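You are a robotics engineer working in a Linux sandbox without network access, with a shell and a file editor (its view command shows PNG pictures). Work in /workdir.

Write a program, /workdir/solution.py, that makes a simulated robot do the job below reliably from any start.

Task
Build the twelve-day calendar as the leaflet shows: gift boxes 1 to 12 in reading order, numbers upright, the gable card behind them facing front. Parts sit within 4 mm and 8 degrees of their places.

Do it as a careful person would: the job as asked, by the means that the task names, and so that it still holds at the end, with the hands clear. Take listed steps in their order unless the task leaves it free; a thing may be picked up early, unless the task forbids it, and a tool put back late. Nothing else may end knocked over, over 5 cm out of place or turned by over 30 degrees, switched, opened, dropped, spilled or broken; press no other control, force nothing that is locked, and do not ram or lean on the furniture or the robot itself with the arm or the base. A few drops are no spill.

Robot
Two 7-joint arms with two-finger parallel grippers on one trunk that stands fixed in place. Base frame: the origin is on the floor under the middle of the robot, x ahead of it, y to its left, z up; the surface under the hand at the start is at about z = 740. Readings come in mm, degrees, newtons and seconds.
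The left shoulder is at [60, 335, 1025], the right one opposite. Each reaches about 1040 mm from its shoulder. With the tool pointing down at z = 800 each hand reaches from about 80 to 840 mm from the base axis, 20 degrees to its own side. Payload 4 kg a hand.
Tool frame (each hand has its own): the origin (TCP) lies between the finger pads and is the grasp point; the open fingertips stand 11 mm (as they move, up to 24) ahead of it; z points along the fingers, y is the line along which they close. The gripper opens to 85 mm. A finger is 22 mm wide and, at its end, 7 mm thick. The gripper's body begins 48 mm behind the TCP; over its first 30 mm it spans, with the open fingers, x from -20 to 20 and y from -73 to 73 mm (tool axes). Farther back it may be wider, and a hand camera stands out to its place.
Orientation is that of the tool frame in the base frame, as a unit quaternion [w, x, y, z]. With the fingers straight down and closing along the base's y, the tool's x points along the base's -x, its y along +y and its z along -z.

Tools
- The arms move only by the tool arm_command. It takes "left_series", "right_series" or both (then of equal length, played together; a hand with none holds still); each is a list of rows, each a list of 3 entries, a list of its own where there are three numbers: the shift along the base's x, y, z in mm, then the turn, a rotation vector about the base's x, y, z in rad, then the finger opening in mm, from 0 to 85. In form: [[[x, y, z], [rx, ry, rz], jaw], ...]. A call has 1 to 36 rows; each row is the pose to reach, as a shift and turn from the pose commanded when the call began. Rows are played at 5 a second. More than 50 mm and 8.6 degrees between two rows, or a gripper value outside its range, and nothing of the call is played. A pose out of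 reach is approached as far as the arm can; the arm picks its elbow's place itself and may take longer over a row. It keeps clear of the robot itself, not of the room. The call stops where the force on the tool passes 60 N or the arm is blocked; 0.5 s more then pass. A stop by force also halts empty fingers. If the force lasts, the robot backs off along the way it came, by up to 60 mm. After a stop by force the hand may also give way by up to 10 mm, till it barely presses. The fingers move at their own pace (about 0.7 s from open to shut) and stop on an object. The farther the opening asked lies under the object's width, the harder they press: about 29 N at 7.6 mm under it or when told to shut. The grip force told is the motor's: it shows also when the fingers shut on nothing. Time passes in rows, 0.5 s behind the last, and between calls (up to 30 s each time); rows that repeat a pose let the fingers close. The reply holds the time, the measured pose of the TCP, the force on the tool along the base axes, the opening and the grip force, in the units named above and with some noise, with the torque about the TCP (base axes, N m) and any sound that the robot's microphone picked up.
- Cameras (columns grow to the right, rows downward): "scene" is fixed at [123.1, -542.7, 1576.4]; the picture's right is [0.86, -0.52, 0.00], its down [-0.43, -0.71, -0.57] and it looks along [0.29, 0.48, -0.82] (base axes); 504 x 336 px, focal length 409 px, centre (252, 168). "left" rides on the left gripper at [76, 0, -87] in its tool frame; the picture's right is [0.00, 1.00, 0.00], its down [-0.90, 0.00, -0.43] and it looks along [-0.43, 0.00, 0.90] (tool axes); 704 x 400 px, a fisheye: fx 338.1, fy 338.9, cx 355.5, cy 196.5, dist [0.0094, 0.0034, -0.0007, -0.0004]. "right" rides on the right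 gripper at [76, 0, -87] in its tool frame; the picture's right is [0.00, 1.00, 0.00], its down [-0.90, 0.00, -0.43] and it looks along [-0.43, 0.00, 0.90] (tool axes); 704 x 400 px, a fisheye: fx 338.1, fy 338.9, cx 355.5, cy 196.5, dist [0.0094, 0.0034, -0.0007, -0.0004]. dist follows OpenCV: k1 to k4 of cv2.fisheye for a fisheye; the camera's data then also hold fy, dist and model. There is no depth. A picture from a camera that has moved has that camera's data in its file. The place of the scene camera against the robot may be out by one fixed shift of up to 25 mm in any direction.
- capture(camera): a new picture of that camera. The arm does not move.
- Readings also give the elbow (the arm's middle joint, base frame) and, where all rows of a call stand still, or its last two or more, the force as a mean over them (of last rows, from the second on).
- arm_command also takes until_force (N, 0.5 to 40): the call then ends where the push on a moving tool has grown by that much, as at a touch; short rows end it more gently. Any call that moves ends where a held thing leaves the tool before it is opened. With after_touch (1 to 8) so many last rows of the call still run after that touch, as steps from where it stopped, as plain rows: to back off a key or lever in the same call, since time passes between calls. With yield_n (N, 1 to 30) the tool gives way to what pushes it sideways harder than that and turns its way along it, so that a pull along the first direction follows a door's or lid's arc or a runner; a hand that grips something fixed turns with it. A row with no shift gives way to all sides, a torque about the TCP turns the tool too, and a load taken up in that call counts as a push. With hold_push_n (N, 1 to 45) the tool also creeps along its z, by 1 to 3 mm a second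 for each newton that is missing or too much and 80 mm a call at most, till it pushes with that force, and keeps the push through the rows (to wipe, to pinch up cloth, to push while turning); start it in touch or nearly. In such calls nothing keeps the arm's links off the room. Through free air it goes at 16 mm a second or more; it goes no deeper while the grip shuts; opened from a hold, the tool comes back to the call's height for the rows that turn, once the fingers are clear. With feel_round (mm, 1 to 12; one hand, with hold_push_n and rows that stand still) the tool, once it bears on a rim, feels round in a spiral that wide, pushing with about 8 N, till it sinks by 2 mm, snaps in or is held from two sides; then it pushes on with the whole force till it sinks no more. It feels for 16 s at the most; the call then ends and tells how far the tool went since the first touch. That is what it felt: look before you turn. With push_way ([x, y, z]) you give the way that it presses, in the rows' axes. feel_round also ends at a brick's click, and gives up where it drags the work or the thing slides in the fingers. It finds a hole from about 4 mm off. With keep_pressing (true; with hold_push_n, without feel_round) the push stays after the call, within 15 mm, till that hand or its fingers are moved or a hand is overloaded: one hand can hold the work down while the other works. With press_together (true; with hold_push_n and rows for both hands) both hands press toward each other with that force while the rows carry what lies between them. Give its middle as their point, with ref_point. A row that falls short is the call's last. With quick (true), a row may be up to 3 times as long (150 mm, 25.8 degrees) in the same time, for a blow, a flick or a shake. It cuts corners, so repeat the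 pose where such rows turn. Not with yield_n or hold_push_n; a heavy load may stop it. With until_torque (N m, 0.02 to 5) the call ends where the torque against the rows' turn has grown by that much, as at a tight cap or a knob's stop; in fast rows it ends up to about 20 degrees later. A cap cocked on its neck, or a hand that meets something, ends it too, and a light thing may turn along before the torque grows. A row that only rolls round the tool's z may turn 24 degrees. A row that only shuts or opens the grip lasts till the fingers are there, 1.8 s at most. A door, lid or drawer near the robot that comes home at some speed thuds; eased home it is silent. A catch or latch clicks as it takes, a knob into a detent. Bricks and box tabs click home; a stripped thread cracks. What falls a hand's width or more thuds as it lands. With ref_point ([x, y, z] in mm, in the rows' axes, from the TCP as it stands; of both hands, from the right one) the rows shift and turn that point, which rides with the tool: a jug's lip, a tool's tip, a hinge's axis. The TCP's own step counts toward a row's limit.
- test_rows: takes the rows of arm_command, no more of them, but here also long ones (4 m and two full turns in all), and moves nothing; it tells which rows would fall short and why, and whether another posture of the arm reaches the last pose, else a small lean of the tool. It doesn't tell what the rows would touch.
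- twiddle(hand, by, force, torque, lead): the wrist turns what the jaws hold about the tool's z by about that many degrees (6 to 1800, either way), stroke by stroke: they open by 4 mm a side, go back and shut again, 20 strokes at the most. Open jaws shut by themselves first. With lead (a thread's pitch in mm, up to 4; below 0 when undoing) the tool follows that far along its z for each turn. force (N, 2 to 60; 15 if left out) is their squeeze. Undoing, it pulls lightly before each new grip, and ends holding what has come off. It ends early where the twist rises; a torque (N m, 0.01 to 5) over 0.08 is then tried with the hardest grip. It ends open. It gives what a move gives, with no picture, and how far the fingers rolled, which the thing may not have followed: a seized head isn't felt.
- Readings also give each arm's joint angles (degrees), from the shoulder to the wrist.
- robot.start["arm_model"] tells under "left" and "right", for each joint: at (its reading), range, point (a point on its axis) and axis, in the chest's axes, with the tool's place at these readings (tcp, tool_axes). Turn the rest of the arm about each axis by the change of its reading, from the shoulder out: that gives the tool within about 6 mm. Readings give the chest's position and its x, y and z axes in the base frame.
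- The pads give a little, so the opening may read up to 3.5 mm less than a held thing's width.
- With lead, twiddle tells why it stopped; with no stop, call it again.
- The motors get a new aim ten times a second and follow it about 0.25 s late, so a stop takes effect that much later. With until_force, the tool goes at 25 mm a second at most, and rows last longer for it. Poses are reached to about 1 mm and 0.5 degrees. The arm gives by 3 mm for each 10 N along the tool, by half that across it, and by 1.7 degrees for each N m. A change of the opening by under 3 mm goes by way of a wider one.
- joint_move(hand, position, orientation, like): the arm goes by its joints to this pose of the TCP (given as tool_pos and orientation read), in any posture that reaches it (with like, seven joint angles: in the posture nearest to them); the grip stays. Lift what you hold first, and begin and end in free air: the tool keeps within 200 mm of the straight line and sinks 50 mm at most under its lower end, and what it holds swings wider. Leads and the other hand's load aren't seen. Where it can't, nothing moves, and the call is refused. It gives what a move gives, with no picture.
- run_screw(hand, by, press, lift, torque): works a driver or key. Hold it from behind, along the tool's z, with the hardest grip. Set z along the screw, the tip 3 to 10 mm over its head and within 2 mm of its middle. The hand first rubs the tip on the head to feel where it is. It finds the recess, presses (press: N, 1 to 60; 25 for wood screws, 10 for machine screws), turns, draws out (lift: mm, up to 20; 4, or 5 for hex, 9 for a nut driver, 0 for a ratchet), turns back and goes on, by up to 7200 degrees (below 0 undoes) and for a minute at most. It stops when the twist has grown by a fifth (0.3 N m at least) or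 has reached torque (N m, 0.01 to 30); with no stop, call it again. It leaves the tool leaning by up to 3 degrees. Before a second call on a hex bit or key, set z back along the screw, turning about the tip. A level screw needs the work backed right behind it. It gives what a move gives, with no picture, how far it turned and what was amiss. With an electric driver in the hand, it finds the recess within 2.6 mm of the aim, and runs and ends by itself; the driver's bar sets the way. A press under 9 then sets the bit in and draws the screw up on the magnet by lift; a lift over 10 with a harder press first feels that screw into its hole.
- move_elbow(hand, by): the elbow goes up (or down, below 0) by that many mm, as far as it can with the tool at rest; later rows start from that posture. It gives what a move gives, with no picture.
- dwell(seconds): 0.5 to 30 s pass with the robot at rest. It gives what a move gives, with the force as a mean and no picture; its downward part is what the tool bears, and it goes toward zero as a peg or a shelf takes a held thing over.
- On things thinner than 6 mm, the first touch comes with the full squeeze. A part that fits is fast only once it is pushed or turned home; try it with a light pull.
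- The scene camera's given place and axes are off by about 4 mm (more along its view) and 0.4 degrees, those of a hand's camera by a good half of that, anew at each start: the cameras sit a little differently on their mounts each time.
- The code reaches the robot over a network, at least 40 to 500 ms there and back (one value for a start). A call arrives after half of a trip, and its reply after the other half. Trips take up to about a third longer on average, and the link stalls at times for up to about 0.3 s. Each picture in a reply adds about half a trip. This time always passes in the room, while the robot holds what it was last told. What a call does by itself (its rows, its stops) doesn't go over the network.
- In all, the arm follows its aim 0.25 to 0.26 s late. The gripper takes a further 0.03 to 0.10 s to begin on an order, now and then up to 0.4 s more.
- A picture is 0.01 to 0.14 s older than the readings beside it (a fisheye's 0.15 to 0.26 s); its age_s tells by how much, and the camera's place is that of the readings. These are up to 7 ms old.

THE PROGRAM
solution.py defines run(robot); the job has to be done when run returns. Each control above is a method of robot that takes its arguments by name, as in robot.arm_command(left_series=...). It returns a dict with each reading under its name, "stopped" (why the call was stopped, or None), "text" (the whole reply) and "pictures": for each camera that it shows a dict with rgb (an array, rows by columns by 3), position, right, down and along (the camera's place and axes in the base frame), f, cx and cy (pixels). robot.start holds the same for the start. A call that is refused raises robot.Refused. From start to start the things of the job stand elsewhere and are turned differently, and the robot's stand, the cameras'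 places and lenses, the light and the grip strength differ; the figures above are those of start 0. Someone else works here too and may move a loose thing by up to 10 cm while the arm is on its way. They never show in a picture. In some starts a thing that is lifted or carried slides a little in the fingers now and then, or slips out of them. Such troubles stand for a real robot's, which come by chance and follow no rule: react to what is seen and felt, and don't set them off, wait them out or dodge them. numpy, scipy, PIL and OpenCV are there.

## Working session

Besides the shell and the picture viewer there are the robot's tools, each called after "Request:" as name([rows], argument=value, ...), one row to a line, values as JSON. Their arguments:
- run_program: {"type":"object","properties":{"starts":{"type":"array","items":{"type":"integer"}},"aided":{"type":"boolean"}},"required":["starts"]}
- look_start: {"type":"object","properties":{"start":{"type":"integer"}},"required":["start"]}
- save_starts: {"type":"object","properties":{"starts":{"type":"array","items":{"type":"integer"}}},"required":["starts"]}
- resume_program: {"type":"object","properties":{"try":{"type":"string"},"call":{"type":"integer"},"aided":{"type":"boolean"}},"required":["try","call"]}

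Start 0 reads:
clock: 0.0
left_tool_pos: [527.4, 130.3, 1016.0]
left_orientation: [0.0, 0.0, 1.0, 0.0]
left_contact_force: [0.8, 0.5, -0.1]
left_torque: [0.01, -0.01, -0.01]
left_grip_width: 85.2
left_grip_force: 0.1
left_joint angles: [2.4, 33.4, -37.2, 73.0, 19.8, 79.9, 141.7]
left_elbow: [288.0, 327.8, 1375.1]
right_tool_pos: [554.6, -351.0, 994.3]
right_orientation: [0.0, 0.0, 1.0, 0.0]
right_contact_force: [-0.5, 0.9, 0.4]
right_torque: [0.0, 0.03, -0.05]
right_grip_width: 85.3
right_grip_force: 0.0
right_joint angles: [27.7, 33.7, 52.1, 81.1, -26.6, 78.0, -154.9]
right_elbow: [275.0, -225.6, 1370.4]
chest position: [-0.2, 0.0, 1024.9]
chest axes: [[1.0, 0.0004, 0.0], [-0.0004, 1.0, 0.0], [0.0, 0.0, 1.0]]
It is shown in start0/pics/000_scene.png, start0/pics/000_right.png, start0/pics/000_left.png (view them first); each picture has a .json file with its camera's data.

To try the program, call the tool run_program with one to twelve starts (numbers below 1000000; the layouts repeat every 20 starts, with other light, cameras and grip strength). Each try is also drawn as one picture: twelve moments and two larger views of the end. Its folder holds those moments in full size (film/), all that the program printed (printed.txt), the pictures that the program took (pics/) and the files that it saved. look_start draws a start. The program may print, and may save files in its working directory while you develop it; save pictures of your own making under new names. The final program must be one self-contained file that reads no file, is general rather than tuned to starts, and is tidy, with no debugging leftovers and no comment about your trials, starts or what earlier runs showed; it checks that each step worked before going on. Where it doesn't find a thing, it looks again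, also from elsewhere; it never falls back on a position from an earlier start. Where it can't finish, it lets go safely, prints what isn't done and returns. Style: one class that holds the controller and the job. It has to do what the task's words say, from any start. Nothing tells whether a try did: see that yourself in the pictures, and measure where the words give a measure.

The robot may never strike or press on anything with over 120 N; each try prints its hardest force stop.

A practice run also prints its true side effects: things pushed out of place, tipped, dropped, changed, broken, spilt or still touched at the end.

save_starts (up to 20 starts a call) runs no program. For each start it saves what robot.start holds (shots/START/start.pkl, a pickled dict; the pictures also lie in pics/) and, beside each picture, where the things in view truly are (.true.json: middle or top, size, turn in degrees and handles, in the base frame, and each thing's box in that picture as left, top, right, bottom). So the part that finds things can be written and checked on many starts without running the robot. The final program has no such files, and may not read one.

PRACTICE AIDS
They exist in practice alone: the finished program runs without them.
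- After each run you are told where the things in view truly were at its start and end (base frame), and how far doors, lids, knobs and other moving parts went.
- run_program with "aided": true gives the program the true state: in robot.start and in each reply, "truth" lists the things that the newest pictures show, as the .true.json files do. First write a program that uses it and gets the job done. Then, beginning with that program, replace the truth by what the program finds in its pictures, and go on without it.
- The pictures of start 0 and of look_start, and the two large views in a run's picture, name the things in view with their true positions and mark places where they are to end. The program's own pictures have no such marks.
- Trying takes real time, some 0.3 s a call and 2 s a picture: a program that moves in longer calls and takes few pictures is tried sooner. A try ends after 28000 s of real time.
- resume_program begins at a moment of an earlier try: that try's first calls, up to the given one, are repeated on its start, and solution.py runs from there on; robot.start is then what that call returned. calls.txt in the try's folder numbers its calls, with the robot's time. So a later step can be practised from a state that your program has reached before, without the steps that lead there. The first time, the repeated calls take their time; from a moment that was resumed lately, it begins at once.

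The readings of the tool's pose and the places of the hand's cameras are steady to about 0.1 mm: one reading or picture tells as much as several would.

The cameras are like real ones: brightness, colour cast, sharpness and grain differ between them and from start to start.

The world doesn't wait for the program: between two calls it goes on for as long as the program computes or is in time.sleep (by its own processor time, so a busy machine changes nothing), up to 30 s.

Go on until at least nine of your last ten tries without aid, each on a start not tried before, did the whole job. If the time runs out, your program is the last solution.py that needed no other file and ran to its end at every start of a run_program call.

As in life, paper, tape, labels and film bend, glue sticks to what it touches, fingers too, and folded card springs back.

```bash
cd /workdir; ls -laR . | head -50; cat start0/pics/*.json; nproc; free -g; python3 -c "import cv2, numpy, scipy; print(cv2.__version__, numpy.__version__, scipy.__version__)"
```

```text
.:
total 16
drwxr-xr-x  4 agent agent 4096 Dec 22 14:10 .
drwxr-xr-x 22 root  root  4096 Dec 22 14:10 ..
drwxr-xr-x  2 agent agent 4096 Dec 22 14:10 pics
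drwxr-xr-x  3 agent agent 4096 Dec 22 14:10 start0

./pics:
total 8
drwxr-xr-x 2 agent agent 4096 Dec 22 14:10 .
drwxr-xr-x 4 agent agent 4096 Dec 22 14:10 ..

./start0:
total 12
drwxr-xr-x 3 agent agent 4096 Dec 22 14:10 .
drwxr-xr-x 4 agent agent 4096 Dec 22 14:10 ..
drwxr-xr-x 2 agent agent 4096 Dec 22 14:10 pics

./start0/pics:
total 1012
drwxr-xr-x 2 agent agent   4096 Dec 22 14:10 .
drwxr-xr-x 3 agent agent   4096 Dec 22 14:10 ..
-rw-r--r-- 1 agent agent    270 Jan  1  1970 000_left.json
-rw-r--r-- 1 agent agent 375194 Jan  1  1970 000_left.png
-rw-r--r-- 1 agent agent    271 Jan  1  1970 000_right.json
-rw-r--r-- 1 agent agent 364313 Jan  1  1970 000_right.png
-rw-r--r-- 1 agent agent    196 Jan  1  1970 000_scene.json
-rw-r--r-- 1 agent agent 272099 Jan  1  1970 000_scene.png
{"position": [451.1, 129.6, 1102.6], "right": [-0.0011, 1.0, 0.0003], "down": [0.9025, 0.0009, 0.4307], "along": [0.4307, 0.0007, -0.9025], "f": 338.1, "cx": 355.5, "cy": 196.5, "fy": 338.9, "dist": [0.0094, 0.0034, -0.0007, -0.0004], "model": "fisheye", "age_s": 0.216}{"position": [478.8, -351.9, 1081.4], "right": [-0.0014, 1.0, 0.0001], "down": [0.9024, 0.0012, 0.4311], "along": [0.4311, 0.0007, -0.9024], "f": 338.1, "cx": 355.5, "cy": 196.5, "fy": 338.9, "dist": [0.0094, 0.0034, -0.0007, -0.0004], "model": "fisheye", "age_s": 0.202}{"position": [123.1, -542.7, 1576.4], "right": [0.8558, -0.5173, 0.0], "down": [-0.4264, -0.7056, -0.566], "along": [0.2927, 0.4844, -0.8244], "f": 409.4, "cx": 252.0, "cy": 168.0, "age_s": 0.023}2
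               total        used        free      shared  buff/cache   available
Mem:               3           0           3           0           0           3
Swap:              0           0           0
4.12.0 2.3.5 1.16.1
```

View /workdir/start0/pics/000_scene.png

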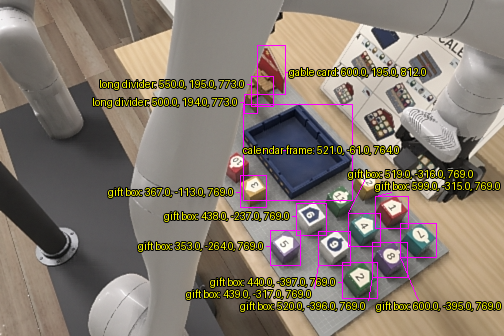

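View /workdir/start0/pics/000_right.png

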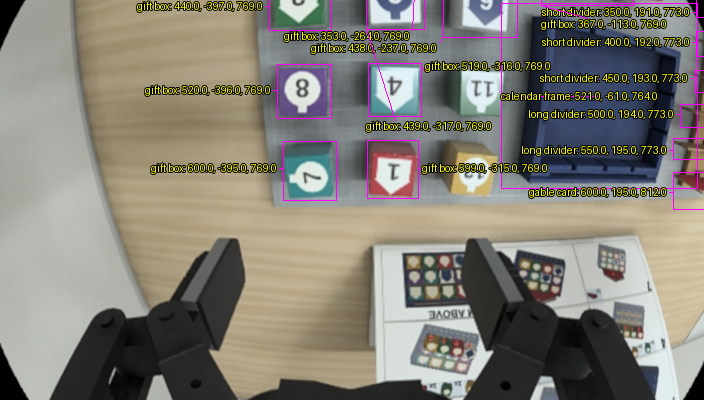

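View /workdir/start0/pics/000_left.png

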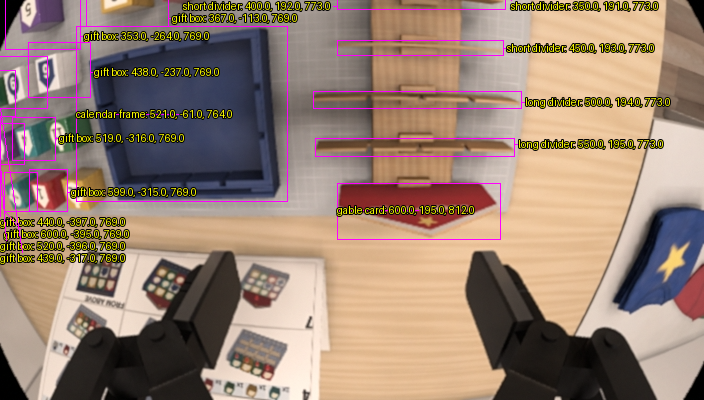

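Request:
save_starts(starts=[0,1,2,3,4,5,6,7,8,9,10,11,12,13,14,15,16,17,18,19])

```text
shots/0: start.pkl, pics/000_scene.true.json, pics/000_right.true.json, pics/000_left.true.json
shots/1: start.pkl, pics/000_scene.true.json, pics/000_right.true.json, pics/000_left.true.json
shots/2: start.pkl, pics/000_scene.true.json, pics/000_right.true.json, pics/000_left.true.json
shots/3: start.pkl, pics/000_scene.true.json, pics/000_right.true.json, pics/000_left.true.json
shots/4: start.pkl, pics/000_scene.true.json, pics/000_right.true.json, pics/000_left.true.json
shots/5: start.pkl, pics/000_scene.true.json, pics/000_right.true.json, pics/000_left.true.json
shots/6: start.pkl, pics/000_scene.true.json, pics/000_right.true.json, pics/000_left.true.json
shots/7: start.pkl, pics/000_scene.true.json, pics/000_right.true.json, pics/000_left.true.json
shots/8: start.pkl, pics/000_scene.true.json, pics/000_right.true.json, pics/000_left.true.json
shots/9: start.pkl, pics/000_scene.true.json, pics/000_right.true.json, pics/000_left.true.json
shots/10: start.pkl, pics/000_scene.true.json, pics/000_right.true.json, pics/000_left.true.json
shots/11: start.pkl, pics/000_scene.true.json, pics/000_right.true.json, pics/000_left.true.json
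shots/12: start.pkl, pics/000_scene.true.json, pics/000_right.true.json, pics/000_left.true.json
shots/13: start.pkl, pics/000_scene.true.json, pics/000_right.true.json, pics/000_left.true.json
shots/14: start.pkl, pics/000_scene.true.json, pics/000_right.true.json, pics/000_left.true.json
shots/15: start.pkl, pics/000_scene.true.json, pics/000_right.true.json, pics/000_left.true.json
shots/16: start.pkl, pics/000_scene.true.json, pics/000_right.true.json, pics/000_left.true.json
shots/17: start.pkl, pics/000_scene.true.json, pics/000_right.true.json, pics/000_left.true.json
shots/18: start.pkl, pics/000_scene.true.json, pics/000_right.true.json, pics/000_left.true.json
shots/19: start.pkl, pics/000_scene.true.json, pics/000_right.true.json, pics/000_left.true.json
```

Request:
look_start(start=1)

```text
clock: 0.0
left_tool_pos: [462.6, 285.1, 1062.0]
left_orientation: [0.0, 0.0, 1.0, 0.0]
left_contact_force: [0.3, -0.1, -0.8]
left_torque: [0.01, -0.01, 0.02]
left_grip_width: 85.4
left_grip_force: 0.2
left_joint angles: [134.4, -45.0, 79.7, 89.8, 44.6, 97.4, 128.4]
left_elbow: [271.6, 533.0, 1329.2]
right_tool_pos: [443.0, -123.1, 1085.7]
right_orientation: [0.0, 0.0, 1.0, 0.0]
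right_contact_force: [0.6, 0.6, 0.6]
right_torque: [0.03, 0.05, 0.02]
right_grip_width: 85.2
right_grip_force: 0.0
right_joint angles: [7.1, 19.7, -31.0, 78.1, 10.0, 84.9, 142.5]
right_elbow: [199.7, -319.1, 1421.4]
chest position: [-0.1, 0.1, 1024.9]
chest axes: [[1.0, 0.0, 0.0], [0.0, 1.0, 0.0], [0.0, 0.0, 1.0]]
pictures: runs/002_start1/pics/000_scene.png, runs/002_start1/pics/000_right.png, runs/002_start1/pics/000_left.png
```

```bash
cd /workdir; ls shots/0 shots/0/pics; cat shots/0/pics/000_left.true.json; echo; cat shots/0/pics/000_scene.true.json; echo; python3 -c "
import pickle
d=pickle.load(open('shots/0/start.pkl','rb'))
for k,v in d.items():
    if k=='pictures':
        for c,p in v.items(): print(c,{a:(b if a!='rgb' else b.shape) for a,b in p.items()})
    else: print(k,':',v)
"
```

```text
shots/0:
pics
start.pkl

shots/0/pics:
000_left.json
000_left.png
000_left.true.json
000_right.json
000_right.png
000_right.true.json
000_scene.json
000_scene.png
000_scene.true.json
{"time_s": 0.0, "things": [{"name": "calendar frame", "centre": [521.0, -61.0, 764.0], "size": [211.0, 174.0, 36.0], "yaw": -89.0, "tilt": 0, "foot_top_z": [746.0, 782.0], "box": [76, 26, 287, 201]}, {"name": "long divider", "centre": [500.0, 194.0, 773.0], "size": [204.0, 3.0, 30.0], "yaw": -89.0, "tilt": 0, "foot_top_z": [758.0, 788.0], "box": [313, 91, 521, 108]}, {"name": "long divider", "centre": [550.0, 195.0, 773.0], "size": [204.0, 3.0, 30.0], "yaw": -89.0, "tilt": 0, "foot_top_z": [758.0, 788.0], "box": [315, 138, 514, 156]}, {"name": "short divider", "centre": [350.0, 191.0, 773.0], "size": [154.0, 3.0, 30.0], "yaw": -89.0, "tilt": 0, "foot_top_z": [758.0, 788.0], "box": [336, -65, 507, -37]}, {"name": "short divider", "centre": [400.0, 192.0, 773.0], "size": [154.0, 3.0, 30.0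], "yaw": -89.0, "tilt": 0, "foot_top_z": [758.0, 788.0], "box": [337, -13, 505, 9]}, {"name": "short divider", "centre": [450.0, 193.0, 773.0], "size": [154.0, 3.0, 30.0], "yaw": -89.0, "tilt": 0, "foot_top_z": [758.0, 788.0], "box": [337, 40, 503, 55]}, {"name": "gable card", "centre": [600.0, 195.0, 812.0], "size": [160.0, 3.0, 108.0], "yaw": -89.0, "tilt": 0, "foot_top_z": [758.0, 866.0], "box": [337, 183, 500, 239]}, {"name": "gift box", "centre": [599.0, -315.0, 769.0], "size": [43.0, 43.0, 46.0], "yaw": -94.0, "tilt": 0, "foot_top_z": [746.0, 792.0], "box": [29, 169, 67, 211]}, {"name": "gift box", "centre": [440.0, -397.0, 769.0], "size": [43.0, 43.0, 46.0], "yaw": -89.0, "tilt": 0, "foot_top_z": [746.0, 792.0], "box": [-25, 70, 15, 116]}, {"name": "gift box", "centre": [367.0, -113.0, 769.0], "size": [43.0, 43.0, 46.0], "yaw": 91.0, "tilt": 0, "foot_top_z": [746.0, 792.0], "box": [86, -45, 168, 26]}, {"name": "gift box", "centre": [519.0, -316.0, 769.0], "size": [43.0, 43.0, 46.0], "yaw": -90.0, "tilt": 0, "foot_top_z": [746.0, 792.0], "box": [12, 117, 55, 160]}, {"name": "gift box", "centre": [353.0, -264.0, 769.0], "size": [43.0, 43.0, 46.0], "yaw": -85.0, "tilt": 0, "foot_top_z": [746.0, 792.0], "box": [5, -30, 80, 49]}, {"name": "gift box", "centre": [438.0, -237.0, 769.0], "size": [43.0, 43.0, 46.0], "yaw": -91.0, "tilt": 0, "foot_top_z": [746.0, 792.0], "box": [28, 42, 90, 97]}, {"name": "gift box", "centre": [600.0, -395.0, 769.0], "size": [43.0, 43.0, 46.0], "yaw": -176.0, "tilt": 0, "foot_top_z": [746.0, 792.0], "box": [4, 172, 37, 211]}, {"name": "gift box", "centre": [520.0, -396.0, 769.0], "size": [43.0, 43.0, 46.0], "yaw": -92.0, "tilt": 0, "foot_top_z": [746.0, 792.0], "box": [-12, 123, 24, 164]}, {"name": "gift box", "centre": [439.0, -317.0, 769.0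], "size": [43.0, 43.0, 46.0], "yaw": -87.0, "tilt": 0, "foot_top_z": [746.0, 792.0], "box": [-2, 56, 47, 108]}]}
{"time_s": 0.0, "things": [{"name": "calendar frame", "centre": [521.0, -61.0, 764.0], "size": [211.0, 174.0, 36.0], "yaw": -89.0, "tilt": 0, "foot_top_z": [746.0, 782.0], "box": [243, 104, 352, 200]}, {"name": "long divider", "centre": [500.0, 194.0, 773.0], "size": [204.0, 3.0, 30.0], "yaw": -89.0, "tilt": 0, "foot_top_z": [758.0, 788.0], "box": [244, 94, 257, 113]}, {"name": "long divider", "centre": [550.0, 195.0, 773.0], "size": [204.0, 3.0, 30.0], "yaw": -89.0, "tilt": 0, "foot_top_z": [758.0, 788.0], "box": [251, 76, 273, 106]}, {"name": "short divider", "centre": [350.0, 191.0, 773.0], "size": [154.0, 3.0, 30.0], "yaw": -89.0, "tilt": 0, "foot_top_z": [758.0, 788.0]}, {"name": "short divider", "centre": [400.0, 192.0, 773.0], "size": [154.0, 3.0, 30.0], "yaw": -89.0, "tilt": 0, "foot_top_z": [758.0, 788.0]}, {"name": "short divider", "centre": [450.0, 193.0, 773.0], "size": [154.0, 3.0, 30.0], "yaw": -89.0, "tilt": 0, "foot_top_z": [758.0, 788.0]}, {"name": "gable card", "centre": [600.0, 195.0, 812.0], "size": [160.0, 3.0, 108.0], "yaw": -89.0, "tilt": 0, "foot_top_z": [758.0, 866.0], "box": [257, 45, 285, 94]}, {"name": "gift box", "centre": [599.0, -315.0, 769.0], "size": [43.0, 43.0, 46.0], "yaw": -94.0, "tilt": 0, "foot_top_z": [746.0, 792.0], "box": [375, 196, 408, 228]}, {"name": "gift box", "centre": [440.0, -397.0, 769.0], "size": [43.0, 43.0, 46.0], "yaw": -89.0, "tilt": 0, "foot_top_z": [746.0, 792.0], "box": [342, 262, 377, 298]}, {"name": "gift box", "centre": [367.0, -113.0, 769.0], "size": [43.0, 43.0, 46.0], "yaw": 91.0, "tilt": 0, "foot_top_z": [746.0, 792.0], "box": [240, 175, 266, 207]}, {"name": "gift box", "centre": [519.0, -316.0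, 769.0], "size": [43.0, 43.0, 46.0], "yaw": -90.0, "tilt": 0, "foot_top_z": [746.0, 792.0], "box": [348, 213, 380, 246]}, {"name": "gift box", "centre": [353.0, -264.0, 769.0], "size": [43.0, 43.0, 46.0], "yaw": -85.0, "tilt": 0, "foot_top_z": [746.0, 792.0], "box": [270, 230, 300, 265]}, {"name": "gift box", "centre": [438.0, -237.0, 769.0], "size": [43.0, 43.0, 46.0], "yaw": -91.0, "tilt": 0, "foot_top_z": [746.0, 792.0], "box": [296, 203, 326, 235]}, {"name": "gift box", "centre": [600.0, -395.0, 769.0], "size": [43.0, 43.0, 46.0], "yaw": -176.0, "tilt": 0, "foot_top_z": [746.0, 792.0], "box": [400, 223, 436, 257]}, {"name": "gift box", "centre": [520.0, -396.0, 769.0], "size": [43.0, 43.0, 46.0], "yaw": -92.0, "tilt": 0, "foot_top_z": [746.0, 792.0], "box": [372, 242, 407, 277]}, {"name": "gift box", "centre": [439.0, -317.0, 769.0], "size": [43.0, 43.0, 46.0], "yaw": -87.0, "tilt": 0, "foot_top_z": [746.0, 792.0], "box": [318, 231, 350, 265]}]}
stopped : None
text : clock: 0.0
left_tool_pos: [527.4, 130.3, 1016.0]
left_orientation: [0.0, 0.0, 1.0, 0.0]
left_contact_force: [0.8, 0.5, -0.1]
left_torque: [0.01, -0.01, -0.01]
left_grip_width: 85.2
left_grip_force: 0.1
left_joint angles: [2.4, 33.4, -37.2, 73.0, 19.8, 79.9, 141.7]
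left_elbow: [288.0, 327.8, 1375.1]
right_tool_pos: [554.6, -351.0, 994.3]
right_orientation: [0.0, 0.0, 1.0, 0.0]
right_contact_force: [-0.5, 0.9, 0.4]
right_torque: [0.0, 0.03, -0.05]
right_grip_width: 85.3
right_grip_force: 0.0
right_joint angles: [27.7, 33.7, 52.1, 81.1, -26.6, 78.0, -154.9]
right_elbow: [275.0, -225.6, 1370.4]
chest position: [-0.2, 0.0, 1024.9]
chest axes: [[1.0, 0.0004, 0.0], [-0.0004, 1.0, 0.0], [0.0, 0.0, 1.0]]
clock : 0.0
left_tool_pos : [527.4, 130.3, 1016.0]
left_orientation : [0.0, 0.0, 1.0, 0.0]
left_contact_force : [0.8, 0.5, -0.1]
left_torque : [0.01, -0.01, -0.01]
left_grip_width : 85.2
left_grip_force : 0.1
left_joint angles : [2.4, 33.4, -37.2, 73.0, 19.8, 79.9, 141.7]
left_elbow : [288.0, 327.8, 1375.1]
right_tool_pos : [554.6, -351.0, 994.3]
right_orientation : [0.0, 0.0, 1.0, 0.0]
right_contact_force : [-0.5, 0.9, 0.4]
right_torque : [0.0, 0.03, -0.05]
right_grip_width : 85.3
right_grip_force : 0.0
right_joint angles : [27.7, 33.7, 52.1, 81.1, -26.6, 78.0, -154.9]
right_elbow : [275.0, -225.6, 1370.4]
chest position : [-0.2, 0.0, 1024.9]
chest axes : [[1.0, 0.0004, 0.0], [-0.0004, 1.0, 0.0], [0.0, 0.0, 1.0]]
scene {'position': array([ 123.1, -542.7, 1576.4]), 'right': array([ 0.8558, -0.5173,  0.    ]), 'down': array([-0.4264, -0.7056, -0.566 ]), 'along': array([ 0.2927,  0.4844, -0.8244]), 'f': 409.4, 'cx': 252.0, 'cy': 168.0, 'age_s': 0.023, 'rgb': (336, 504, 3)}
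right {'position': array([ 478.8, -351.9, 1081.4]), 'right': array([-1.4e-03,  1.0e+00,  1.0e-04]), 'down': array([0.9024, 0.0012, 0.4311]), 'along': array([ 4.311e-01,  7.000e-04, -9.024e-01]), 'f': 338.1, 'cx': 355.5, 'cy': 196.5, 'fy': 338.9, 'dist': array([ 0.0094,  0.0034, -0.0007, -0.0004]), 'model': 'fisheye', 'age_s': 0.202, 'rgb': (400, 704, 3)}
left {'position': array([ 451.1,  129.6, 1102.6]), 'right': array([-1.1e-03,  1.0e+00,  3.0e-04]), 'down': array([9.025e-01, 9.000e-04, 4.307e-01]), 'along': array([ 4.307e-01,  7.000e-04, -9.025e-01]), 'f': 338.1, 'cx': 355.5, 'cy': 196.5, 'fy': 338.9, 'dist': array([ 0.0094,  0.0034, -0.0007, -0.0004]), 'model': 'fisheye', 'age_s': 0.216, 'rgb': (400, 704, 3)}
arm_model : {'left': {'at': [2.36, 33.38, -37.2, 73.02, 19.75, 79.9, 141.65], 'range': [[-175.0, 175.0], [-126.0, 126.0], [-175.0, 175.0], [2.0, 145.0], [-175.0, 175.0], [-117.0, 117.0], [-175.0, 175.0]], 'point': [[60.0, 330.0, -128.4], [60.2, 335.4, 0.0], [176.1, 337.0, 175.7], [288.4, 327.3, 353.5], [445.9, 195.1, 319.1], [527.6, 130.3, 300.5], [527.5, 130.1, 133.1]], 'axis': [[0.0, 0.0, -1.0], [0.0411, 0.9992, 0.0], [0.5497, -0.0226, 0.835], [0.5372, 0.7751, -0.3327], [0.7723, -0.6106, -0.1752], [0.6202, 0.7845, 0.0001], [0.0001, 0.0, -1.0]], 'slides': [False, False, False, False, False, False, False], 'tcp': [527.5, 130.1, -9.0], 'tool_axes': [[-1.0, -0.0004, -0.0001], [-0.0004, 1.0, 0.0], [0.0001, 0.0, -1.0]]}, 'right': {'at': [27.68, 33.7, 52.06, 81.09, -26.58, 77.98, -154.86], 'range': [[-175.0, 175.0], [-126.0, 126.0], [-175.0, 175.0], [2.0, 145.0], [-175.0, 175.0], [-117.0, 117.0], [-175.0, 175.0]], 'point': [[60.0, -330.0, -128.4], [62.5, -334.8, 0.0], [168.8, -286.2, 175.0], [274.1, -226.5, 347.3], [460.5, -307.7, 301.1], [554.4, -351.5, 279.0], [554.5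, -351.3, 111.6]], 'axis': [[0.0, 0.0, 1.0], [-0.4646, 0.8855, 0.0], [-0.4913, -0.2578, -0.832], [0.2953, 0.8493, -0.4376], [-0.8856, 0.4152, 0.2082], [0.4245, 0.9054, 0.0], [-0.0001, 0.0, 1.0]], 'slides': [False, False, False, False, False, False, False], 'tcp': [554.5, -351.3, -30.5], 'tool_axes': [[-1.0, -0.0004, -0.0001], [-0.0004, 1.0, 0.0], [0.0001, 0.0, -1.0]]}}
```

View /workdir/runs/002_start1/pics/000_scene.png

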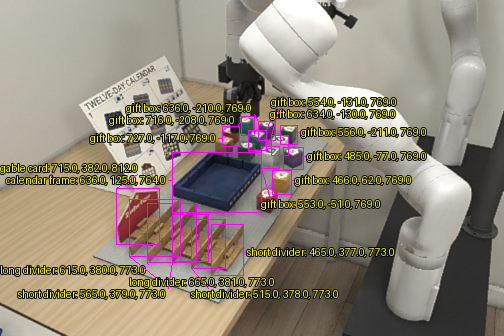

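View /workdir/runs/002_start1/pics/000_right.png

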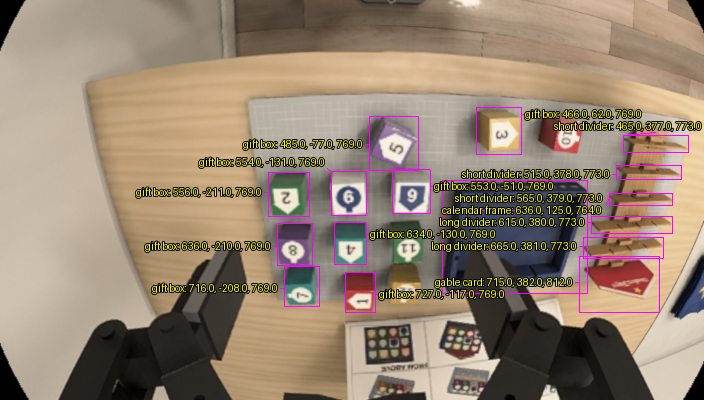

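```bash
cd /workdir; mkdir -p view; python3 -c "
import pickle, numpy as np, cv2, json
for cam,cols in (('scene',4),('right',3),('left',3)):
  for part in range(2):
    ims=[]
    for s in range(part*10,part*10+10):
        d=pickle.load(open(f'shots/{s}/start.pkl','rb'))
        im=d['pictures'][cam]['rgb'][:,:,::-1].copy()
        cv2.putText(im,str(s),(10,25),0,0.9,(0,0,255),2)
        ims.append(im)
    while len(ims)%cols: ims.append(np.zeros_like(ims[0]))
    cv2.imwrite(f'view/m_{cam}{part}.png',np.vstack([np.hstack(ims[i:i+cols]) for i in range(0,len(ims),cols)]))
for s in range(20):
    d=pickle.load(open(f'shots/{s}/start.pkl','rb'))
    T={}
    for c in ('scene','left','right'):
        for t in json.load(open(f'shots/{s}/pics/000_{c}.true.json'))['things']:
            T[(t['name'],tuple(t['centre']))]=t
    print(s,d['left_tool_pos'],d['right_tool_pos'],d['pictures']['scene']['position'], d['chest position'], d['pictures']['left']['f'])
    for n in ('calendar frame','gable card'):
        print('    ',[(t['name'],t['centre'],t['size'],t['yaw']) for k,t in T.items() if k[0]==n])
    print('    ',set(k[0] for k in T), [(int(t['centre'][0]),int(t['centre'][1]),int(t['yaw'])) for k,t in T.items() if k[0]=='gift box'])
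"
```

```text
0 [527.4, 130.3, 1016.0] [554.6, -351.0, 994.3] [ 123.1 -542.7 1576.4] [-0.2, 0.0, 1024.9] 338.1
     [('calendar frame', [521.0, -61.0, 764.0], [211.0, 174.0, 36.0], -89.0)]
     [('gable card', [600.0, 195.0, 812.0], [160.0, 3.0, 108.0], -89.0)]
     {'long divider', 'calendar frame', 'short divider', 'gift box', 'gable card'} [(599, -315, -94), (440, -397, -89), (367, -113, 91), (519, -316, -90), (353, -264, -85), (438, -237, -91), (600, -395, -176), (520, -396, -92), (439, -317, -87)]
1 [462.6, 285.1, 1062.0] [443.0, -123.1, 1085.7] [  72.9 1076.5 1511.6] [-0.1, 0.1, 1024.9] 338.1
     [('calendar frame', [636.0, 125.0, 764.0], [211.0, 174.0, 36.0], -89.0)]
     [('gable card', [715.0, 382.0, 812.0], [160.0, 3.0, 108.0], -89.0)]
     {'long divider', 'calendar frame', 'short divider', 'gift box', 'gable card'} [(727, -117, 178), (556, -211, -89), (466, 62, 6), (634, -130, -90), (485, -77, 155), (553, -51, -91), (716, -208, -176), (636, -210, -92), (554, -131, -87)]
2 [416.6, 194.5, 1095.8] [447.0, -107.8, 1074.6] [-128.9 1089.2 1977. ] [-0.2, 0.0, 1024.6] 338.1
     [('calendar frame', [623.0, 76.0, 764.0], [211.0, 174.0, 36.0], -90.0)]
     [('gable card', [704.0, 332.0, 812.0], [160.0, 3.0, 108.0], -90.0)]
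     {'long divider', 'calendar frame', 'short divider', 'gift box', 'gable card'} [(699, -178, -95), (541, -275, -143), (462, -6, 62), (619, -179, -91), (453, -125, -86), (538, -99, -92), (689, -256, 24), (619, -259, -93), (539, -179, -88)]
3 [450.1, 93.7, 1099.5] [504.3, -409.5, 1043.1] [ 259.5  588.  1420.5] [-0.1, 0.2, 1024.8] 338.1
     [('calendar frame', [561.0, -53.0, 764.0], [211.0, 174.0, 36.0], 103.0)]
     [('gable card', [669.0, 184.0, 812.0], [160.0, 3.0, 108.0], -93.0)]
     {'long divider', 'calendar frame', 'short divider', 'gift box', 'gable card'} [(636, -325, -98), (472, -397, -93), (400, -119, 2), (571, -313, 1), (394, -258, -89), (480, -237, -95), (632, -405, -180), (557, -382, 132), (479, -298, 70)]
4 [495.1, 223.6, 993.5] [487.2, -241.0, 1027.2] [ 278.3   89.  1771.9] [0.0, 0.2, 1024.8] 338.1
     [('calendar frame', [532.0, 9.0, 764.0], [211.0, 174.0, 36.0], 164.0)]
     [('gable card', [617.0, 280.0, 812.0], [160.0, 3.0, 108.0], -91.0)]
     {'long divider', 'calendar frame', 'short divider', 'gift box', 'gable card'} [(600, -230, -96), (439, -308, -91), (369, -109, 88), (520, -229, -92), (356, -171, -87), (441, -148, -93), (599, -310, -178), (519, -309, -94), (440, -228, -89)]
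5 [434.3, 151.3, 1052.6] [480.9, -253.1, 996.2] [ 183.   664.  1373.3] [-0.1, 0.1, 1024.8] 338.1
     [('calendar frame', [583.0, -14.0, 764.0], [211.0, 174.0, 36.0], -89.0)]
     [('gable card', [661.0, 243.0, 812.0], [160.0, 3.0, 108.0], -89.0)]
     {'long divider', 'calendar frame', 'short divider', 'gift box', 'gable card'} [(663, -267, -94), (505, -351, -89), (413, -78, 6), (568, -259, -124), (417, -218, -85), (501, -191, -91), (665, -347, -176), (585, -349, -92), (503, -271, -87)]
6 [496.1, 221.6, 1004.7] [498.4, -217.2, 1027.0] [ 122.   810.4 1191.8] [0.1, 0.1, 1024.7] 338.1
     [('calendar frame', [577.0, 68.0, 764.0], [211.0, 174.0, 36.0], -92.0)]
     [('gable card', [668.0, 321.0, 812.0], [160.0, 3.0, 108.0], -92.0)]
     {'long divider', 'calendar frame', 'short divider', 'gift box', 'gable card'} [(644, -189, -97), (482, -264, -92), (402, -20, 76), (564, -187, -93), (401, -127, -88), (486, -105, -94), (642, -269, -179), (547, -253, -55), (484, -184, -90)]
7 [453.9, 73.6, 1057.8] [441.7, -316.6, 1080.6] [ 182.2  296.6 2048. ] [-0.0, 0.0, 1024.7] 338.1
     [('calendar frame', [577.0, -85.0, 764.0], [211.0, 174.0, 36.0], -88.0)]
     [('gable card', [652.0, 173.0, 812.0], [160.0, 3.0, 108.0], -88.0)]
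     {'long divider', 'calendar frame', 'short divider', 'gift box', 'gable card'} [(659, -337, -93), (502, -422, -88), (407, -185, -19), (579, -340, -89), (412, -290, -84), (496, -262, -90), (662, -417, -175), (582, -420, -91), (510, -340, 87)]
8 [522.7, 149.5, 1011.4] [493.7, -227.9, 1027.8] [ 106.6  631.3 1333.4] [0.0, -0.1, 1024.8] 338.1
     [('calendar frame', [622.0, 21.0, 764.0], [211.0, 174.0, 36.0], -89.0)]
     [('gable card', [701.0, 278.0, 812.0], [160.0, 3.0, 108.0], -89.0)]
     {'long divider', 'calendar frame', 'short divider', 'gift box', 'gable card'} [(693, -237, 154), (543, -315, -89), (445, -107, -170), (621, -234, -90), (455, -182, -85), (540, -155, -91), (703, -312, -176), (608, -330, -137), (541, -235, -87)]
9 [484.7, 245.9, 998.0] [479.0, -257.2, 1067.8] [ -59.9 -380.6 1467.4] [0.2, -0.0, 1024.7] 338.1
     [('calendar frame', [564.0, 58.0, 764.0], [211.0, 174.0, 36.0], 2.0)]
     [('gable card', [646.0, 264.0, 812.0], [160.0, 3.0, 108.0], -88.0)]
     {'long divider', 'calendar frame', 'short divider', 'gift box', 'gable card'} [(654, -246, -93), (497, -332, -88), (391, -87, -42), (574, -249, -89), (407, -200, -84), (491, -172, -90), (657, -326, -175), (577, -329, -91), (494, -252, -86)]
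10 [375.0, 31.2, 1041.5] [463.7, -283.6, 1063.0] [ 152.4  -58.5 1753.6] [-0.0, -0.1, 1024.8] 338.1
     [('calendar frame', [550.0, -69.0, 764.0], [211.0, 174.0, 36.0], 0.0)]
     [('gable card', [597.0, 187.0, 812.0], [160.0, 3.0, 108.0], -87.0)]
     {'long divider', 'calendar frame', 'short divider', 'gift box', 'gable card'} [(610, -323, -92), (453, -410, -87), (356, -139, 8), (544, -327, 9), (363, -279, -83), (446, -250, -89), (613, -403, -174), (533, -407, -90), (466, -315, 103)]
11 [537.0, 83.3, 1011.0] [431.6, -331.2, 1081.2] [-339.   657.1 1631.9] [0.2, 0.1, 1024.8] 338.1
     [('calendar frame', [487.0, -54.0, 764.0], [211.0, 174.0, 36.0], -85.0)]
     [('gable card', [551.0, 205.0, 812.0], [160.0, 3.0, 108.0], -89.0)]
     {'long divider', 'calendar frame', 'short divider', 'gift box', 'gable card'} [(548, -305, -94), (389, -387, -89), (305, -164, 81), (468, -306, -90), (303, -253, -85), (387, -227, -91), (568, -383, 115), (454, -370, -111), (388, -307, -87)]
12 [414.0, 199.8, 1088.5] [431.8, -157.8, 1077.0] [  67.9  990.9 1585. ] [-0.0, 0.1, 1024.8] 338.1
     [('calendar frame', [582.0, 73.0, 764.0], [211.0, 174.0, 36.0], -92.0)]
     [('gable card', [673.0, 325.0, 812.0], [160.0, 3.0, 108.0], -92.0)]
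     {'long divider', 'calendar frame', 'short divider', 'gift box', 'gable card'} [(648, -184, -97), (473, -251, 11), (406, -9, -12), (568, -182, -93), (405, -122, -88), (471, -82, -178), (646, -264, -179), (566, -262, -95), (488, -180, -90)]
13 [423.4, 179.6, 1076.7] [481.3, -252.8, 1003.3] [  47.2 -334.4 1625.1] [-0.0, -0.0, 1024.7] 338.1
     [('calendar frame', [480.0, 28.0, 764.0], [211.0, 174.0, 36.0], -92.0)]
     [('gable card', [571.0, 281.0, 812.0], [160.0, 3.0, 108.0], -92.0)]
     {'long divider', 'calendar frame', 'short divider', 'gift box', 'gable card'} [(538, -243, 10), (385, -304, -92), (290, -98, -68), (467, -226, -93), (304, -167, -88), (389, -144, -94), (545, -309, -179), (465, -306, -95), (367, -236, -71)]
14 [493.7, 226.9, 1055.9] [500.8, -210.9, 1029.3] [ 162.3  684.1 1391. ] [0.0, -0.1, 1024.7] 338.1
     [('calendar frame', [536.0, 38.0, 764.0], [211.0, 174.0, 36.0], -99.0)]
     [('gable card', [625.0, 270.0, 812.0], [160.0, 3.0, 108.0], -91.0)]
     {'long divider', 'calendar frame', 'short divider', 'gift box', 'gable card'} [(596, -237, 5), (448, -318, -91), (360, -71, 34), (529, -239, -92), (352, -173, -72), (450, -158, -93), (608, -320, -178), (528, -319, -94), (449, -238, -89)]
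15 [512.5, 358.0, 996.7] [454.8, -67.7, 1077.6] [ -14.3 1173.7 1266.3] [-0.1, -0.0, 1024.7] 338.1
     [('calendar frame', [559.0, 123.0, 764.0], [211.0, 174.0, 36.0], -2.0)]
     [('gable card', [601.0, 355.0, 812.0], [160.0, 3.0, 108.0], -90.0)]
     {'long divider', 'calendar frame', 'short divider', 'gift box', 'gable card'} [(590, -155, -95), (430, -234, -90), (345, 41, 5), (510, -155, -91), (327, -84, 46), (436, -86, 102), (590, -235, -177), (516, -224, -177), (430, -154, -88)]
16 [497.1, 219.6, 1038.4] [495.1, -224.5, 1065.9] [ -51.5 1184.  1851.8] [-0.1, 0.1, 1024.8] 338.1
     [('calendar frame', [631.0, 7.0, 764.0], [211.0, 174.0, 36.0], 80.0)]
     [('gable card', [707.0, 250.0, 812.0], [160.0, 3.0, 108.0], -91.0)]
     {'long divider', 'calendar frame', 'short divider', 'gift box', 'gable card'} [(689, -260, -96), (528, -338, -91), (440, -45, 49), (602, -253, 83), (445, -201, -87), (521, -161, -69), (688, -340, -178), (607, -352, 179), (529, -258, -89)]
17 [461.5, 287.0, 1081.8] [535.8, -91.0, 997.1] [ -70.2 1010.5 1598.8] [-0.0, 0.0, 1024.8] 338.1
     [('calendar frame', [527.0, 160.0, 764.0], [211.0, 174.0, 36.0], 165.0)]
     [('gable card', [600.0, 396.0, 812.0], [160.0, 3.0, 108.0], -89.0)]
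     {'long divider', 'calendar frame', 'short divider', 'gift box', 'gable card'} [(601, -114, -94), (443, -198, -89), (334, 14, 118), (505, -132, 24), (355, -65, -85), (440, -38, -91), (603, -194, -176), (523, -196, -92), (433, -136, 75)]
18 [451.4, 88.0, 1075.4] [454.5, -298.0, 1082.7] [ 165.9  645.5 1410.3] [-0.1, 0.1, 1024.7] 338.1
     [('calendar frame', [536.0, 11.0, 764.0], [211.0, 174.0, 36.0], -171.0)]
     [('gable card', [603.0, 237.0, 812.0], [160.0, 3.0, 108.0], -89.0)]
     {'long divider', 'calendar frame', 'short divider', 'gift box', 'gable card'} [(605, -273, -94), (447, -357, -89), (366, -155, 89), (535, -262, -55), (359, -224, -85), (444, -197, -91), (607, -353, -176), (527, -355, -92), (445, -277, -87)]
19 [441.4, 128.9, 1084.0] [451.9, -301.9, 1090.1] [ 133.9 -156.  1730.9] [0.0, -0.2, 1024.6] 338.1
     [('calendar frame', [531.0, -20.0, 764.0], [211.0, 174.0, 36.0], -90.0)]
     [('gable card', [617.0, 235.0, 812.0], [160.0, 3.0, 108.0], -90.0)]
     {'long divider', 'calendar frame', 'short divider', 'gift box', 'gable card'} [(602, -275, -95), (442, -354, -90), (348, -154, 17), (522, -275, -91), (358, -218, -86), (423, -185, -22), (584, -344, -4), (522, -355, -93), (442, -274, -88)]
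```

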